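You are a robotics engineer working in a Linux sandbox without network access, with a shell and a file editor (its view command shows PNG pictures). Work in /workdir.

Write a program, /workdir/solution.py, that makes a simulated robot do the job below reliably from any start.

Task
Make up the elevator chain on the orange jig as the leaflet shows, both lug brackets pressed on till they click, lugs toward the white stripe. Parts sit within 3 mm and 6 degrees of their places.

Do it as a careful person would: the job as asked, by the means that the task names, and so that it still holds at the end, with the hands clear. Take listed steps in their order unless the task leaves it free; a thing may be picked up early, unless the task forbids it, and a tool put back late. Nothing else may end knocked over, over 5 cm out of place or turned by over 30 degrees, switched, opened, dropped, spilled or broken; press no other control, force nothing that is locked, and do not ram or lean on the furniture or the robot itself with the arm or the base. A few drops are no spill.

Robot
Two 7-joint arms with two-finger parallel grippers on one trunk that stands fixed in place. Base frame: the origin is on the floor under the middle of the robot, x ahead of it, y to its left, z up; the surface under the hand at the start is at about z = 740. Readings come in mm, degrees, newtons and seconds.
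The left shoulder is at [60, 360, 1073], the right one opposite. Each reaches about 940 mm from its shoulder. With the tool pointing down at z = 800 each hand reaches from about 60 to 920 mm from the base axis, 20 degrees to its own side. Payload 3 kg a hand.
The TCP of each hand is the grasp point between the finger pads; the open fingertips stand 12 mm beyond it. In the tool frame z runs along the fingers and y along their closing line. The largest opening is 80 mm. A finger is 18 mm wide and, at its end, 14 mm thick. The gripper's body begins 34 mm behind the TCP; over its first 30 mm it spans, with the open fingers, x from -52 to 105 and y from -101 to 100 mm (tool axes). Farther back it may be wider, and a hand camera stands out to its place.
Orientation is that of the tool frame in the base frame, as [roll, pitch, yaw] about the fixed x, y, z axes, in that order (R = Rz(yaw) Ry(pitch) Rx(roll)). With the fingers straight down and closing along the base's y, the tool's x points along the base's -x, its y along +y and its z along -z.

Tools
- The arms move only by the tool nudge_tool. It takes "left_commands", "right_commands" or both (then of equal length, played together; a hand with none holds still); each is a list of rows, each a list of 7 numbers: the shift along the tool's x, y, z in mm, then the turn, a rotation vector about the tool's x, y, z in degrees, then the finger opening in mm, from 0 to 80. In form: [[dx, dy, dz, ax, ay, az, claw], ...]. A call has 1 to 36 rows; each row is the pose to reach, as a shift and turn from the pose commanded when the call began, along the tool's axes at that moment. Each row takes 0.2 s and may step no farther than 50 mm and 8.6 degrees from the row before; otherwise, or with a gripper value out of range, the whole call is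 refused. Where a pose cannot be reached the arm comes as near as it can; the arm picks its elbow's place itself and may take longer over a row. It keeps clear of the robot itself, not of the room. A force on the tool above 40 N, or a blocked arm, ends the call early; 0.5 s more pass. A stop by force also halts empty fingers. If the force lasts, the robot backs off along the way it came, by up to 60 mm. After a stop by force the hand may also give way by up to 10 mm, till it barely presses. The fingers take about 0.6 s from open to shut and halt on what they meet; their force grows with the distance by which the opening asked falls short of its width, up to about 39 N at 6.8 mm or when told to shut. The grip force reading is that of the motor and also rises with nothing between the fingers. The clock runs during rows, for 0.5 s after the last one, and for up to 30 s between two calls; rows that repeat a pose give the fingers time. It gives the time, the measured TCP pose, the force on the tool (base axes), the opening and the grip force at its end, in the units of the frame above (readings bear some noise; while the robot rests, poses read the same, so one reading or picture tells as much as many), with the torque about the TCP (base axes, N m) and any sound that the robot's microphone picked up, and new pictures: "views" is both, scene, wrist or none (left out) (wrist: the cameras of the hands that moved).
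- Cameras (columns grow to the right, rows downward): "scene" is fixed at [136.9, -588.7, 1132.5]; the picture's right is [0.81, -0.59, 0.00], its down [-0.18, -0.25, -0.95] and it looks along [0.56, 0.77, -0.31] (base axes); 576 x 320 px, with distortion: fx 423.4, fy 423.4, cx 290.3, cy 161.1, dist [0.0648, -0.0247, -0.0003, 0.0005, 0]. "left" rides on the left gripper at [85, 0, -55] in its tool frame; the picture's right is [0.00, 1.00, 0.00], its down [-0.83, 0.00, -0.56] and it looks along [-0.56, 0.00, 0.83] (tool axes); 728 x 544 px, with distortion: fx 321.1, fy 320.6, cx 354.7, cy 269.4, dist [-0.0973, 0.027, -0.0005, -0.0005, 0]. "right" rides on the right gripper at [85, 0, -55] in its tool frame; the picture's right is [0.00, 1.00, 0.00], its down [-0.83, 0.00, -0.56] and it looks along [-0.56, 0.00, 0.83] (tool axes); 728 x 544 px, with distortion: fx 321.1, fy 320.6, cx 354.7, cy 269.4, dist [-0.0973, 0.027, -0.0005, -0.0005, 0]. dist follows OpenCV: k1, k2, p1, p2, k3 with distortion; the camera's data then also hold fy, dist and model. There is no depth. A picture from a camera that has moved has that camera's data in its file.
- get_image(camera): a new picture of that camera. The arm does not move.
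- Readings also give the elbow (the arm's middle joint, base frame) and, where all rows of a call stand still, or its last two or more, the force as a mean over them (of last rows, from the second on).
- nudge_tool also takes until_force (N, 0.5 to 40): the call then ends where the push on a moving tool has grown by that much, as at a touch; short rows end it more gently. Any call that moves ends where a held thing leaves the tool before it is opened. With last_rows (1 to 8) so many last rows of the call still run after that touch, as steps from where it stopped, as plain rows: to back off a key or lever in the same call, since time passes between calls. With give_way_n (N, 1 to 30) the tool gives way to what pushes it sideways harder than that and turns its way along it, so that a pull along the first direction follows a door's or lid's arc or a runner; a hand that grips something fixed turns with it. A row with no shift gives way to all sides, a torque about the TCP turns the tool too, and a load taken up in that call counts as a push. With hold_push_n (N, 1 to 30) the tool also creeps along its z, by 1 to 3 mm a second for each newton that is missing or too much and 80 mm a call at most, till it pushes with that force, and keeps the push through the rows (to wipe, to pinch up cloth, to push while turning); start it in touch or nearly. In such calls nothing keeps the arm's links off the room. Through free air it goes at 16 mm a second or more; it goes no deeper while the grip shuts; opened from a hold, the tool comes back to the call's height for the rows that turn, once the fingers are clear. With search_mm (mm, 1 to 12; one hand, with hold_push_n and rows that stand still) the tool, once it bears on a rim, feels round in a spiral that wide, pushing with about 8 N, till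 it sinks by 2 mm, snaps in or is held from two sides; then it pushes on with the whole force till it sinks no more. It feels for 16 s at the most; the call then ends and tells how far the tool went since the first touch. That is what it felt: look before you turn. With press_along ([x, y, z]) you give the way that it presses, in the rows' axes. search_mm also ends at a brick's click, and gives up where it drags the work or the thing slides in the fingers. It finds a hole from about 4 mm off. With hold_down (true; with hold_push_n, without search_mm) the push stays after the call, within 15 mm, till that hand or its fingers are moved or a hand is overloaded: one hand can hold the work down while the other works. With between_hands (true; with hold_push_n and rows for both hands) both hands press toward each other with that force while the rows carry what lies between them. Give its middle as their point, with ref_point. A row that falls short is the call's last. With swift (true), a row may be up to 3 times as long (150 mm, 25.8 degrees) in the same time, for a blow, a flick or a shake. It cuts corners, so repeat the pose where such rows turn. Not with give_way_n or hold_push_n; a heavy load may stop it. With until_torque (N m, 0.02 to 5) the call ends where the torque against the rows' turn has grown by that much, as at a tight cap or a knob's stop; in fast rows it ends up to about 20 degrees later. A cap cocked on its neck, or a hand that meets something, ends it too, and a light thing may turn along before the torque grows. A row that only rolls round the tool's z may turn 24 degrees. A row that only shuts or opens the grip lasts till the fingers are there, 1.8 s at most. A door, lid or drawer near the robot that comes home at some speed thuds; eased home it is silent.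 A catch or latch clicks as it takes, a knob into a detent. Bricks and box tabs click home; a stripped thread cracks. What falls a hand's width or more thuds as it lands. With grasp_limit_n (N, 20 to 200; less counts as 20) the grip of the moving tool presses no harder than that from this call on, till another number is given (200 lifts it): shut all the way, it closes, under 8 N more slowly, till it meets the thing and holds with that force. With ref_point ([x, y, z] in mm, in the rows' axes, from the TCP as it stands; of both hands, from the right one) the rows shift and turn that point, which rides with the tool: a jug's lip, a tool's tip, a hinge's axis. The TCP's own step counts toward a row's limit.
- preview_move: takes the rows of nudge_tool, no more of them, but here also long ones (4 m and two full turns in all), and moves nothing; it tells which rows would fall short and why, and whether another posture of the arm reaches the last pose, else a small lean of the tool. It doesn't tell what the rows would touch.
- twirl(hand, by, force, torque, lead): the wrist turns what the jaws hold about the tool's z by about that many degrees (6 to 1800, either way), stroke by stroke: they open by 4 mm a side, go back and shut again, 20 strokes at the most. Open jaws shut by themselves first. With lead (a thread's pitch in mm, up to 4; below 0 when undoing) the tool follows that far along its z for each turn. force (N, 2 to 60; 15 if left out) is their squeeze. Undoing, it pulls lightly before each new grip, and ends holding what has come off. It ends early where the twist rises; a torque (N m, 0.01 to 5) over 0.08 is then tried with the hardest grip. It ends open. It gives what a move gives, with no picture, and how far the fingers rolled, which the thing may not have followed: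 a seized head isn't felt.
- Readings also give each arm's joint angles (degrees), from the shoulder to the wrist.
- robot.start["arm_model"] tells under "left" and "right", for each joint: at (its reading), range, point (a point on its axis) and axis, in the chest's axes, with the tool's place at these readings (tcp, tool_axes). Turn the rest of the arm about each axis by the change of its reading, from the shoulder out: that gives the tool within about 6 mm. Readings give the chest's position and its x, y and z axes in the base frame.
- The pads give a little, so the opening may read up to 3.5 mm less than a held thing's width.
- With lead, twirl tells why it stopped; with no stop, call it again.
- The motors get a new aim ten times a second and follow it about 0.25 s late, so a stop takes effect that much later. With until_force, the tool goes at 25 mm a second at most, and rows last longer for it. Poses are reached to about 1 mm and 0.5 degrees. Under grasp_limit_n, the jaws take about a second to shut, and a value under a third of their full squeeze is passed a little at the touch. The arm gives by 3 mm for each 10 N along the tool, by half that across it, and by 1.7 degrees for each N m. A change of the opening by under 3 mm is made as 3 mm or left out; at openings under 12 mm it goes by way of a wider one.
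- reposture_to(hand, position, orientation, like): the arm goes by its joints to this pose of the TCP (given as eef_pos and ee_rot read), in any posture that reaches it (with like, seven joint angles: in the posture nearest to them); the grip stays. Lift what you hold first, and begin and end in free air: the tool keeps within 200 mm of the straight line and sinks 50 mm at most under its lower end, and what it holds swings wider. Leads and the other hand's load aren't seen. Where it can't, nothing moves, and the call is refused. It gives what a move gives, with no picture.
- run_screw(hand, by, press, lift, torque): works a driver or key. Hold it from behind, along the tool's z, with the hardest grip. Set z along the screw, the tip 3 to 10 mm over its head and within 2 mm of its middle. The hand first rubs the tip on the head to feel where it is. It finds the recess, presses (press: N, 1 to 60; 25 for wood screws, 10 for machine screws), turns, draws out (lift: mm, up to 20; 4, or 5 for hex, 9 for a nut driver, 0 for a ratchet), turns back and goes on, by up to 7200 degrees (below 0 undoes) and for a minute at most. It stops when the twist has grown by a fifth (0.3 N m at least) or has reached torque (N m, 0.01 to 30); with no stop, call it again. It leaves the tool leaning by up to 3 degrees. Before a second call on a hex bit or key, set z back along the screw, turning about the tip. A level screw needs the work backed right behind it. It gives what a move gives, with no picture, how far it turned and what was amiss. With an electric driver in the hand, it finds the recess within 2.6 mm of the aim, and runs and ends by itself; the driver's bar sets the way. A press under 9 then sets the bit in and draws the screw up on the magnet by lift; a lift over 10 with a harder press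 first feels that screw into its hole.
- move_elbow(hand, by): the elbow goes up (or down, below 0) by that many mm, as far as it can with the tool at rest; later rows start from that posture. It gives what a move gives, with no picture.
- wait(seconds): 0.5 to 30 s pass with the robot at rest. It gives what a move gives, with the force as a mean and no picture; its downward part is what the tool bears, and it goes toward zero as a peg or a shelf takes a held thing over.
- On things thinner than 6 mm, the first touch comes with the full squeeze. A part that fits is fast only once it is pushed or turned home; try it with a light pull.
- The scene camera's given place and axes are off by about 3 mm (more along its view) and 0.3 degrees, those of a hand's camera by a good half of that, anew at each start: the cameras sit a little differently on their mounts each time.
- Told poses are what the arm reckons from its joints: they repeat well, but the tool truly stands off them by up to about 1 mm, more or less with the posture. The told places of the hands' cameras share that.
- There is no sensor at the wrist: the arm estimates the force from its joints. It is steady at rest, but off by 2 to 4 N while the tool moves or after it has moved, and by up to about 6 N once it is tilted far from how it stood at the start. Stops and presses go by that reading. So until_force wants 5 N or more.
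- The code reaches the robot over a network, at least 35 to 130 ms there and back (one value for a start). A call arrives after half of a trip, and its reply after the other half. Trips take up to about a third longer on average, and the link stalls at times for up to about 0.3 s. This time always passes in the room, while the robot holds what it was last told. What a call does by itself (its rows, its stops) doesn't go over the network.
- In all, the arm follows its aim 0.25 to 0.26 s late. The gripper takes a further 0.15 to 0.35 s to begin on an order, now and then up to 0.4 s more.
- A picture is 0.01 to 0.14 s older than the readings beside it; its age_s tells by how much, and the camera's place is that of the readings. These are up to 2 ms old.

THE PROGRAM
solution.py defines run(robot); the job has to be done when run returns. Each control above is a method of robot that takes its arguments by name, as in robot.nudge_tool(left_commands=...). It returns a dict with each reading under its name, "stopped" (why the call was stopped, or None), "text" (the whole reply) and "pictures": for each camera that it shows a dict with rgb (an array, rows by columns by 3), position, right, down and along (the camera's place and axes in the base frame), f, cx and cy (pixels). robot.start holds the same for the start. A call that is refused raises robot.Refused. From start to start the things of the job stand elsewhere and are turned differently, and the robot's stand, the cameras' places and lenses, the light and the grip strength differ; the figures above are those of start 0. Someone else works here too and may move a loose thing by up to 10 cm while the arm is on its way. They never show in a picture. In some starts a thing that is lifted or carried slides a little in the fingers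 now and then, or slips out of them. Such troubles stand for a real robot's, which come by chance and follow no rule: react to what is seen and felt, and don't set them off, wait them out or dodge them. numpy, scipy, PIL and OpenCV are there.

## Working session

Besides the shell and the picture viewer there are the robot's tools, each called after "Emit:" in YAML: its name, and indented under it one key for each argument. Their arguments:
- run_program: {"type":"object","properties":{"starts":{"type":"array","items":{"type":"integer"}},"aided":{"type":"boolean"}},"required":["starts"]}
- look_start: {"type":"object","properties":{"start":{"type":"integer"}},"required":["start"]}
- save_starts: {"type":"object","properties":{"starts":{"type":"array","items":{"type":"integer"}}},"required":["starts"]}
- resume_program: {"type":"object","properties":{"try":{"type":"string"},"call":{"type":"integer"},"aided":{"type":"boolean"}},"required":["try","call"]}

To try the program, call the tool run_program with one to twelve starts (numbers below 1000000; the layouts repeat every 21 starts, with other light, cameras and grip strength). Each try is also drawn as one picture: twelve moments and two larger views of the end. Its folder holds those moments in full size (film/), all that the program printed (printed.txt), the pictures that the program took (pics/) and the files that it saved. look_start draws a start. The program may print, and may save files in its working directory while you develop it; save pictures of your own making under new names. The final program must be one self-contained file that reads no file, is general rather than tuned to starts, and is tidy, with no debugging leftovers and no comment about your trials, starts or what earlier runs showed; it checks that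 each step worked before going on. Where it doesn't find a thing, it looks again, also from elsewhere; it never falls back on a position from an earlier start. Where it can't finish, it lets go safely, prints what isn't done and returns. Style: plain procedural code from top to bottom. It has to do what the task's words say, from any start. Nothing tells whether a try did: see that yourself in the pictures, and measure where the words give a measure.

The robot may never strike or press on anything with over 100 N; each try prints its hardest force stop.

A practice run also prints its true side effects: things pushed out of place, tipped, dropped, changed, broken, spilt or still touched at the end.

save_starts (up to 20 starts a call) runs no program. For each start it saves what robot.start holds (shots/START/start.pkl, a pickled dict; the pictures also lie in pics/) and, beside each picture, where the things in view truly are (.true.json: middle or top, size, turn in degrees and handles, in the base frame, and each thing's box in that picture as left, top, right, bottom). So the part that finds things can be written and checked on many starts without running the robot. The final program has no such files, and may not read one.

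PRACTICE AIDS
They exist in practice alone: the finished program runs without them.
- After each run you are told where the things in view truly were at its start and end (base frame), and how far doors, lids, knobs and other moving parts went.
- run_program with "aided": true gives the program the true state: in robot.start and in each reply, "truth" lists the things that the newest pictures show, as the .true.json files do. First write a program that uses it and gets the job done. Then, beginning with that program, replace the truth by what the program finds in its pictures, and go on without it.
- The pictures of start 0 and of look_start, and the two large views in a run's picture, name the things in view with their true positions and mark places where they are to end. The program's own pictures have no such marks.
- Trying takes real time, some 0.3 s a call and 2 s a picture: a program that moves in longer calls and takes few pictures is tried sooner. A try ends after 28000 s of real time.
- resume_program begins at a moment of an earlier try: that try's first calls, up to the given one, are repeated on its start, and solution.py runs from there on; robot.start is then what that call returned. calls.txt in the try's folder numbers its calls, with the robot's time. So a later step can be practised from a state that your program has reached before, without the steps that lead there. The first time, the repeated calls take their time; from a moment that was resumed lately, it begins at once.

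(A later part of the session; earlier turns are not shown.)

View /workdir/pics/sheet.png

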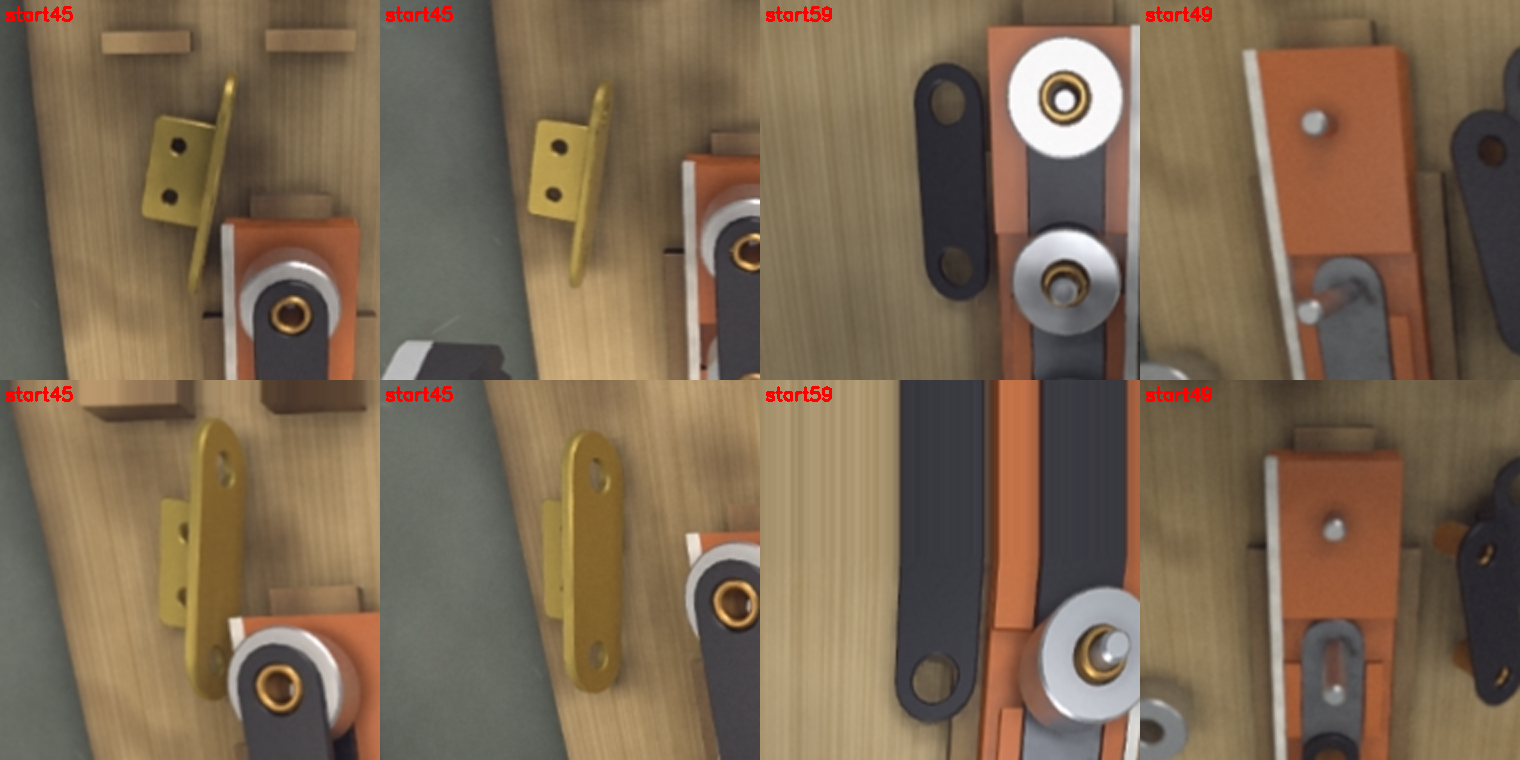

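```bash
cd /workdir; grep -h -B7 -A8 "passed its limit" runs/016_start60/log.txt | cut -c1-260; echo; grep -v -E "^[0-9]+ (view|bearer|CHECK|reposture)" runs/016_start49/log.txt | sed -n '/^592/,/^830/p' | sed -E "s/\('(rol|lug)'[^)]*\),? ?//g" | cut -c1-200; grep -h " in hand " runs/016_*/log.txt | awk '{n=NF; if ($(n-1)<0.45) print}' | cut -c1-160 | head
```

```text
142 PLAN pin link [780.58 239.73 754.  ] y48.6 t0.0 -> [770.25   2.63 766.09] t0 left 10 73.0 80.0 1.95 True
171 view 28
173 view 29
173 measure pin link [780.49 240.06 754.63] y48.8 t0.6 moved [-0.09  0.32  0.63] 0.76 434 TRUTH [780.0, 240.0, 773.0] y49.0 t0 d[0.31 0.13 0.53]
177 down [-0.19  0.15 -0.6 ] stretch 621.42 [  3.  52.   7.  87.   0.  33. -34.]
179 grip True 72.4 35.4 [0.7, -1.3, -1.4]
185 view 30
188 TEXT stopped in row 1 (left hand): the force on the tool passed its limit at 47 N (the readings are from after the stop); the commanded pose is now the measured one
188 SETBACK PRACTICE DROP pin link [772.1   6.9 842.4]
195 view 31
198 view 32
200 view 33
203 view 34
206 view 35
211 reposture left [  5. -16. -14. 147.  -5.  49.  -6.]
217 view 36

592 SETBACK PRACTICE DROP bush link [772.6 -96.6 837.1]
632 seated? bush link 0.19 1123 5.29 TRUTH [707.0, -76.0, 769.0] y-78.0 t149 d[ 63.38 -11.46  14.4 ]
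632 survey [('sid', 648, -231, 766, 0, 0.71), ('sid', 704, -231, 766, 0, 0.7), ('bus', 700, -78, 780, 150, 0.74)]
698 seated? bush link 0.18 1969 6.78 TRUTH [707.0, -76.0, 769.0] y-78.0 t149 d[ 63.38 -11.46  14.4 ]
698 survey [('sid', 648, -231, 766, 0, 0.71), ('sid', 704, -231, 766, 0, 0.69), ('bus', 700, -78, 780, 150, 0.72)]
766 seated? bush link 0.26 2842 8.7 TRUTH [707.0, -76.0, 769.0] y-78.0 t149 d[ 63.38 -11.46  14.4 ]
766 survey [('sid', 648, -231, 766, 0, 0.71), ('sid', 704, -231, 766, 0, 0.68), ('bus', 701, -77, 781, 150, 0.72), ('sid', 688, -101, 766, 3, 0.75)]
766 PLAN bush link [700.55 -77.46 780.51] y101.9 t150.1 -> [620.43  49.59 754.03] t142 left 180 29.0 49.0 51.72 False
807 measure bush link [700.79 -77.14 780.87] y101.9 t149.7 moved [0.23 0.32 0.36] 0.71 351 TRUTH [707.0, -76.0, 769.0] y-78.0 t149 d[0.37 0.28 0.34]
811 down [-0.1  -0.32  0.35] stretch 608.35 [ 29.  52.   6.  87. -58.  30.   2.]
813 grip True 28.4 32.9 [-0.1, -1.8, 2.5]
816 in hand [-0.14  0.02 -0.03] [-0.03  0.    0.19] 0.64 [ 0.6   0.05 -0.9 ] [-0.45  0.32 -0.04] 0.75 143
820 board 0.47
822 SETBACK a bush link does not lie level on the board [615.   86.3 784.4]
856 survey [('sid', 648, -231, 766, 0, 0.69), ('sid', 704, -231, 766, 0, 0.69), ('sid', 688, -101, 766, 0, 0.69), ('bus', 611, 50, 769, 107, 0.76)]
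856 PLAN bush link [610.81  49.76 768.77] y80.7 t107.4 -> [620.43  49.59 754.03] t30 left 75 15.0 35.0 19.31 False
897 measure bush link [611.03  49.88 769.19] y80.8 t108.0 moved [0.22 0.12 0.42] 0.72 422 TRUTH [624.0, 48.0, 765.0] y-99.0 t108 d[-0.44 -0.12  0.06]
902 down [-0.05  0.05 -0.18] stretch 687.99 [17. 64. 11. 60. -2. 88. 16.]
904 grip True 14.4 33.1 [0.9, 0.1, -1.3]
908 in hand [ 0.06 -0.28 -0.01] [-0.15  0.06  1.27] 0.66 [-0.02 -1.03  0.34] [-0.3  -0.16  0.74] 0.72 191
912 board 0.01
913 PLAN bush link [620.43  49.59 754.03] y90.0 t0.0 -> [770.38 -87.46 770.05] t0 right 0 29.0 49.0 0.03 True
928 measure bush link [624.1   49.17 754.08] y89.0 t0.3 moved [ 3.67 -0.42  0.05] 0.69 532 TRUTH [624.0, 49.0, 768.0] y-91.0 t0 d[ 0.07  0.11 -0.57]
933 down [-0.64  0.09  0.  ] stretch 616.9 [ 16.  54.  24.  88. -28.  44. -37.]
934 grip True 28.4 33.1 [-1.6, 2.1, 1.0]
938 SETBACK PRACTICE DROP bush link [689.   -1.7 830.8]
978 seated? bush link 0.29 965 8.54 TRUTH [771.0, 40.0, 784.0] y-89.0 t0 d[  -0.62 -127.46   -0.6 ]
978 survey [('bus', 649, 29, 754, 0, 0.76), ('sid', 648, -231, 766, 0, 0.71), ('sid', 688, -101, 766, 0, 0.69), ('sid', 704, -231, 766, 0, 0.68), ]
978 PLAN bush link [648.84  29.09 754.  ] y89.1 t0.0 -> [770.38 -87.46 770.05] t0 right 0 29.0 49.0 0.03 True
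1000 measure bush link [648.72  28.62 754.7 ] y89.0 t0.1 moved [-0.12 -0.47  0.7 ] 0.68 532 TRUTH [649.0, 29.0, 768.0] y-91.0 t0 d[-0.3  -0.36  0.05]
1005 down [-0.65  0.11 -0.2 ] stretch 625.64 [ 18.  54.  19.  85. -22.  44. -43.]
1006 grip True 28.4 32.8 [0.8, 0.7, -0.5]
1012 in hand [0.05 0.15 0.02] [-0.   -0.08 -0.02] 0.54 [-0.31  0.18  0.37] [ 0.01 -0.1   0.05] 0.53 448
1016 lowered bush link 0.08 [0.13 0.13 0.08] [-3.4, 1.5, 2.8] stretch 677.87
1021 seated? bush link 0.65 228 0.1 TRUTH [770.0, -88.0, 784.0] y-90.0 t0 d[ 0.23 -0.05 -0.6 ]
1021 PLAN roller [642.13 179.76 754.  ] y1.5 t0.0 -> [770.49 198.29 774.02] t0 left 0 39.7 59.7 0.0 True
1033 measure roller [641.79 179.62 753.5 ] y-0.2 t1.3 moved [-0.34 -0.15 -0.5 ] 0.72 281 TRUTH [642.0, 180.0, 763.0] y-47.0 t0 d[-0.02 -0.31 -0.5 ]
1039 down [ 0.87 -0.6  -0.1 ] stretch 530.93 [   9.   39.    8.  112.  -10.   30. -135.]
1041 grip True 38.9 33.1 [-0.5, -2.0, 1.0]
1051 in hand [-0.12 -0.05  0.02] [-0.08  0.27  0.  ] 0.59 [-0.54 -0.22  0.06] [-0.38  1.11  0.  ] 0.69 224
1057 lowered roller 0.09 [0.35 0.1  0.09] [0.1, -1.0, 3.5] stretch 645.96
1060 seated? roller 0.73 99 0.54 TRUTH [771.0, 199.0, 783.0] y147.0 t0 d[-0.24 -0.09  0.02]
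1060 PLAN roller [550.33  29.05 747.17] y-0.3 t22.8 -> [770.46 134.79 774.03] t0 left -10 39.7 59.7 0.39 True
1066 measure roller [551.56  29.05 747.32] y-0.5 t25.5 moved [ 1.23 -0.    0.15] 0.77 270 TRUTH [547.0, 29.0, 756.0] y-127.0 t24 d[ 0.69  0.09 -0.56]
1071 down [ 0.15 -0.01  0.45] stretch 474.85 [ 58.  39. -20. 124.  15.   7.  29.]
1073 grip True 38.9 32.8 [1.4, -0.7, 2.3]
1081 in hand [ 0.3  -0.    0.05] [ 0.02 -0.02 -0.  ] 0.75 [0.03 0.03 0.39] [0.14 0.07 0.  ] 0.77 222
1086 lowered roller -0.16 [-0.28 -0.27 -0.16] [-0.8, -1.2, 2.8] stretch 673.32
1090 seated? roller 0.8 95 0.72 TRUTH [770.0, 135.0, 783.0] y140.0 t0 d[ 0.57 -0.09  0.03]
1090 PLAN roller [860.57  -7.5  754.  ] y0.3 t0.0 -> [770.44  71.29 774.03] t0 right -35 39.7 59.7 7.29 True
1108 measure roller [859.84  -8.12 752.82] y2.6 t1.6 moved [-0.73 -0.62 -1.18] 0.49 260 TRUTH [860.0, -7.0, 763.0] y-45.0 t0 d[ 0.05 -0.97 -1.18]
1112 down [-0.21  0.15  0.21] stretch 706.8 [  16.   80.   15.   45.  -44.   25. -140.]
1114 grip True 39.2 32.9 [-1.6, -0.3, -1.3]
1120 in hand [ 0.29 -0.13 -0.01] [0.02 0.08 0.  ] 0.66 [ 0.22 -0.17 -0.19] [0.33 0.51 0.  ] 0.67 238
1124 lowered roller -0.04 [ 0.42  0.31 -0.04] [-2.0, 0.9, 1.3] stretch 673.59
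1128 seated? roller 0.83 77 2.29 TRUTH [771.0, 71.0, 783.0] y-60.0 t0 d[-0.15 -0.49  0.03]
1128 PLAN roller [ 557.99 -103.16  750.04] y0.2 t30.4 -> [770.41   7.79 774.04] t0 left 10 39.7 59.7 0.69 True
1145 measure roller [ 558.02 -102.73  749.47] y-0.2 t30.4 moved [ 0.03  0.43 -0.57] 0.78 274 TRUTH [553.0, -103.0, 758.0] y-60.0 t32 d[ 0.47  0.27 -0.77]
1150 down [ 0.13  0.27 -0.2 ] stretch 555.41 [ 31.  47.  13. 102. -55.  27. -92.]
1152 grip True 39.2 33.3 [-0.3, -1.2, 2.4]
1160 in hand [-0.31 -0.01  0.08] [0.01 0.04 0.  ] 0.57 [-0.42  0.01  0.21] [0.08 0.26 0.  ] 0.63 232
1166 lowered roller 0.13 [ 0.34 -0.53  0.13] [-0.1, -2.3, 1.0] stretch 676.6
1169 seated? roller 0.74 107 0.23 TRUTH [771.0, 8.0, 783.0] y94.0 t0 d[ 0.24 -0.11  0.04]
1169 PLAN roller [ 619.91 -135.67  754.  ] y2.4 t0.0 -> [770.39 -55.71 774.04] t0 right 5 39.7 59.7 0.08 True
1182 measure roller [ 619.28 -135.4   753.88] y2.6 t1.5 moved [-0.63  0.27 -0.12] 0.65 273 TRUTH [620.0, -135.0, 763.0] y-90.0 t0 d[-0.52 -0.52 -0.12]
1187 down [-0.8  -0.85  0.11] stretch 535.45 [   4.   40.   18.  111.  -14.   35. -123.]
1189 grip True 39.2 33.2 [0.2, 1.5, 0.2]
1197 in hand [-0.22  0.05  0.04] [ 0.1   0.14 -0.  ] 0.42 [-0.9   0.29  0.27] [0.56 1.47 0.  ] 0.6 228
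1201 stop right touch [-0.51  0.09 -2.19] [-0.8, 2.7, -0.3]
1201 lowered roller 0.71 [0.19 0.33 0.71] [-0.8, 2.7, -0.3] stretch 677.43
1204 seated? roller 0.7 112 0.52 TRUTH [770.0, -56.0, 783.0] y162.0 t0 d[ 0.27 -0.28  0.04]
1204 PLAN roller [ 587.78 -204.84  754.  ] y2.1 t0.0 -> [ 770.37 -119.21  774.05] t0 right 0 39.7 59.7 0.0 True
1211 measure roller [ 587.47 -204.59  754.06] y1.0 t1.2 moved [-0.31  0.24  0.06] 0.66 279 TRUTH [588.0, -204.0, 763.0] y28.0 t0 d[-0.38 -0.71  0.06]
1216 down [ 0.38 -0.19 -0.1 ] stretch 472.5 [   1.   33.   13.  125.  -18.   24. -113.]
1218 grip True 39.2 33.0 [-1.0, 0.8, 1.1]
1227 in hand [-0.22  0.04  0.04] [ 0.1   0.11 -0.  ] 0.44 [-0.69  0.31  0.31] [ 0.89  1.09 -0.  ] 0.6 228
1231 stop right touch [-0.19  0.13 -2.04] [-0.3, 0.8, -0.3]
1231 lowered roller 0.54 [0.27 0.02 0.54] [-0.3, 0.8, -0.3] stretch 669.27
1235 seated? roller 0.7 115 0.62 TRUTH [770.0, -119.0, 783.0] y-140.0 t0 d[ 0.35 -0.99  0.05]
1235 PLAN sidebar [ 687.83 -100.62  766.  ] y93.1 t0.0 -> [770.47 166.54 793.03] t0 left 5 29.0 49.0 0.83 True
1248 measure sidebar [ 687.9  -100.42  766.24] y93.2 t0.8 moved [0.06 0.2  0.24] 0.64 423 TRUTH [688.0, -100.0, 768.0] y-87.0 t0 d[-0.13 -0.43  0.24]
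1252 down [-0.2  -0.29  0.06] stretch 685.49 [ 28.  64.  13.  62. -10.  51. -48.]
1254 grip True 28.4 33.4 [-0.1, -0.8, 1.0]
1260 in hand [-0.03  0.02  0.01] [-0.    0.08 -0.25] 0.62 [-0.04  0.03  0.03] [-0.02  0.12 -0.26] 0.62 328
1263 lowered sidebar 0.08 [ 0.51 -0.48  0.08] [-1.9, -2.1, 4.0] stretch 646.4
1267 seated? sidebar 0.7 150 0.89 TRUTH [771.0, 167.0, 795.0] y-90.0 t0 d[-0.33  0.51  0.03]
1267 PLAN sidebar [ 648.02 -230.69  766.  ] y90.1 t0.0 -> [620.41  -0.41 754.03] t0 right 0 29.0 40.0 1.12 False
1278 measure sidebar [ 647.98 -230.81  766.28] y90.0 t0.4 moved [-0.04 -0.12  0.28] 0.63 424 TRUTH [648.0, -230.0, 768.0] y-90.0 t0 d[-0.03 -0.8   0.28]
1282 down [-0.18  0.08 -0.5 ] stretch 521.37 [  3.  37.   9. 114. -11.  30. -70.]
1283 grip True 28.4 32.4 [-0.6, 2.6, -0.3]
1286 in hand [0.23 0.11 0.03] [ 0.   -0.05 -0.02] 0.5 [0.71 0.16 0.08] [-0.21  0.07  0.01] 0.59 163
1289 board -0.01
1290 PLAN sidebar [620.41  -0.41 754.03] y90.0 t0.0 -> [770.42  39.54 793.04] t0 left 0 29.0 49.0 0.82 True
1303 measure sidebar [621.15   0.16 753.91] y90.0 t0.2 moved [ 0.74  0.57 -0.12] 0.69 424 TRUTH [621.0, 0.0, 756.0] y-90.0 t0 d[ 0.15  0.16 -0.09]
1308 down [-0.5  -0.04  0.2 ] stretch 587.03 [ 19.  47.  15.  97. -18.  38. -46.]
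1309 grip True 28.4 33.0 [-0.1, -1.8, 1.6]
1314 in hand [-0.27 -0.02  0.04] [-0.01  0.16 -0.1 ] 0.59 [-0.28 -0.01  0.2 ] [-0.42  0.12 -0.13] 0.61 332
1317 stop left touch [-0.41  0.67 -5.8 ] [0.3, -1.3, 1.7]
1317 lowered sidebar 4.3 [ 0.66 -0.43  4.3 ] [0.3, -1.3, 1.7] stretch 693.2
1326 TEXT the left tool went since the first touch: [-2.6, -3.6, -4.7] // stopped in row 5 (left hand): it sank and bears again, or is held from two sides; the commanded pose is now the measured one
1326 push 8 {'search_mm': 3} [769.   38.1 805.4] [-0.4, -1.0, 0.9] stopped in row 5 (left hand): it sank and bears again, or is held from two sides; the commanded pose is now the measured one
1327 left -0.5
1330 seated? sidebar 0.67 150 3.26 TRUTH [769.0, 38.0, 795.0] y-90.0 t0 d[1.86 4.49 0.04]
1330 PLAN sidebar [ 704.   -230.75  766.  ] y89.9 t0.0 -> [770.38 -87.46 793.05] t0 right 0 29.0 49.0 0.0 True
1341 measure sidebar [ 703.82 -230.65  766.02] y89.9 t0.4 moved [-0.18  0.11  0.02] 0.62 424 TRUTH [704.0, -230.0, 768.0] y-90.0 t0 d[-0.17 -0.63  0.02]
1346 down [-0.27 -0.19 -0.1 ] stretch 575.32 [  4.  43.   8. 101.  -8.  37. -73.]
1348 grip True 28.4 32.3 [-1.4, 1.7, -0.6]
1352 in hand [0.14 0.14 0.01] [ 0.01 -0.16 -0.03] 0.52 [ 0.46  0.18 -0.17] [ 0.15 -0.42  0.05] 0.54 328
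1356 lowered sidebar -0.04 [ 0.59  0.12 -0.04] [-0.3, 2.2, 1.3] stretch 675.52
1359 seated? sidebar 0.69 140 0.79 TRUTH [770.0, -88.0, 795.0] y-90.0 t0 d[-0.12  0.02  0.05]
1359 PLAN lug bracket [ 763.19 -230.72  766.  ] y-90.0 t0.0 -> [620.41  -0.41 754.03] t0 right 0 4.0 24.0 0.11 False
1365 measure lug bracket [ 762.81 -230.82  765.64] y-90.2 t0.6 moved [-0.38 -0.1  -0.36] 0.55 457 TRUTH [763.0, -230.0, 781.0] y-90.0 t0 d[-0.19 -0.98 -0.61]
1369 down [-0.64 -0.21 -0.1 ] stretch 644.16 [  5.  54.   7.  80.  -8.  47. -75.]
1370 grip True 4.0 33.1 [-0.2, 0.6, -0.7]
1374 in hand [ 0.03 -0.17  0.01] [-0.06  0.04  0.33] 0.58 [-1.07 -0.3   0.12] [-0.29 -0.79  0.46] 0.64 147
1377 board -0.24
1378 PLAN lug bracket [620.41  -0.41 754.03] y-90.0 t0.0 -> [770.45 103.04 797.03] t0 left 0 4.0 24.0 0.11 True
1391 measure lug bracket [620.58  -0.77 752.9 ] y-90.0 t1.0 moved [ 0.17 -0.36 -1.13] 0.66 433 TRUTH [620.0, 0.0, 769.0] y-90.0 t0 d[ 0.53 -0.51 -1.35]
1397 down [ 0.02  0.21 -0.  ] stretch 596.81 [ 19.  48.  15.  95. -18.  39. -47.]
1398 grip True 4.0 33.3 [-0.2, -2.2, 1.5]
1404 in hand [ 0.06  0.15 -0.01] [0.17 0.11 0.25] 0.59 [-0.97  0.31 -0.3 ] [0.63 0.08 0.02] 0.66 316
1408 stop left touch [-0.75  0.38 -7.1 ] [-1.5, -2.0, -1.2]
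1408 lowered lug bracket 5.6 [ 0.37 -0.75  5.6 ] [-1.5, -2.0, -1.2] stretch 681.4
1420 TEXT the left tool went since the first touch: [-2.2, 0.5, 0.4] // stopped in row 5 (left hand): it sank and bears again, or is held from two sides; the commanded pose is now the measured one
1420 push 8 {'search_mm': 3} [782.  102.1 817. ] [3.0, -3.2, 1.9] stopped in row 5 (left hand): it sank and bears again, or is held from two sides; the commanded pose is now the measured one
1421 left 1.7
1425 TEXT heard: snap
1425 push 30 {} [781.7 102.1 815.4] [7.0, -1.9, 28.7] None
1426 eased [782.  102.1 815.4] [1.2, -1.8, 8.0]
1426 left 0.4 clicks 1
1430 PLAN lug bracket [ 825.15 -230.76  766.  ] y-90.2 t0.0 -> [770.4  -23.96 797.04] t0 right 15 4.0 24.0 2.88 True
1441 measure lug bracket [ 824.82 -231.15  766.11] y-90.0 t0.3 moved [-0.33 -0.39  0.11] 0.55 456 TRUTH [825.0, -230.0, 781.0] y-90.0 t0 d[-0.13 -1.2  -0.14]
1446 down [-0.32  0.2  -0.41] stretch 698.66 [  3.  67.   7.  55.  10.  57. -90.]
1447 grip True 4.0 32.8 [0.0, 0.8, 0.9]
1452 in hand [-0.01 -0.11  0.02] [ 0.06 -0.05  0.11] 0.52 [0.09 0.29 1.12] [ 0.96  0.28 -0.28] 0.58 306
1455 stop right touch [-0.85 -0.18 -3.08] [-0.1, 1.4, 0.1]
1455 lowered lug bracket 1.69 [0.17 0.03 1.69] [-0.1, 1.4, 0.1] stretch 690.03
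1459 TEXT heard: snap
1459 push 30 {} [781.7 -25.9 817.4] [5.2, 5.2, 29.0] None
1460 eased [782.  -25.9 817.4] [0.4, 1.6, 8.9]
1460 left 0.39 clicks 1
1478 stop left touch [-0.43  0.42 -2.57] [-0.8, -2.3, 2.1]
1482 push 30 {} [767.7 114.3 814. ] [-1.2, -1.4, 31.9] None
1483 eased [767.9 114.2 814.1] [-0.8, -1.3, 6.0]
1483 pressed -11 1.07 0.97 clicks 1
1492 push 30 {} [767.7  91.9 813.8] [-0.1, 0.1, 31.3] None
1493 eased [768.1  92.  813.9] [0.0, 0.3, 4.8]
1493 pressed 11 0.87 0.77 clicks 1
1511 push 30 {} [763.7 -13.8 815.2] [-1.5, 0.8, 32.9] None
1512 eased [764.1 -13.7 815.3] [-2.7, 0.5, 8.2]
1512 pressed -11 1.28 0.78 clicks 1
1517 stop right touch [-0.65 -0.31 -2.47] [-0.7, 1.5, 0.0]
1521 push 30 {} [764.9 -35.9 814.6] [0.4, 2.0, 29.5] None
1522 eased [765.2 -35.9 814.7] [0.3, 1.7, 8.9]
1522 pressed 11 1.02 0.82 clicks 1
493 in hand [-0.27 -0.06  0.  ] [ 0.07 -0.02  0.  ] 0.32 [-1.03 -0.26  0.44] [ 0.91  1.24 -0.  ] 0.44 218
```

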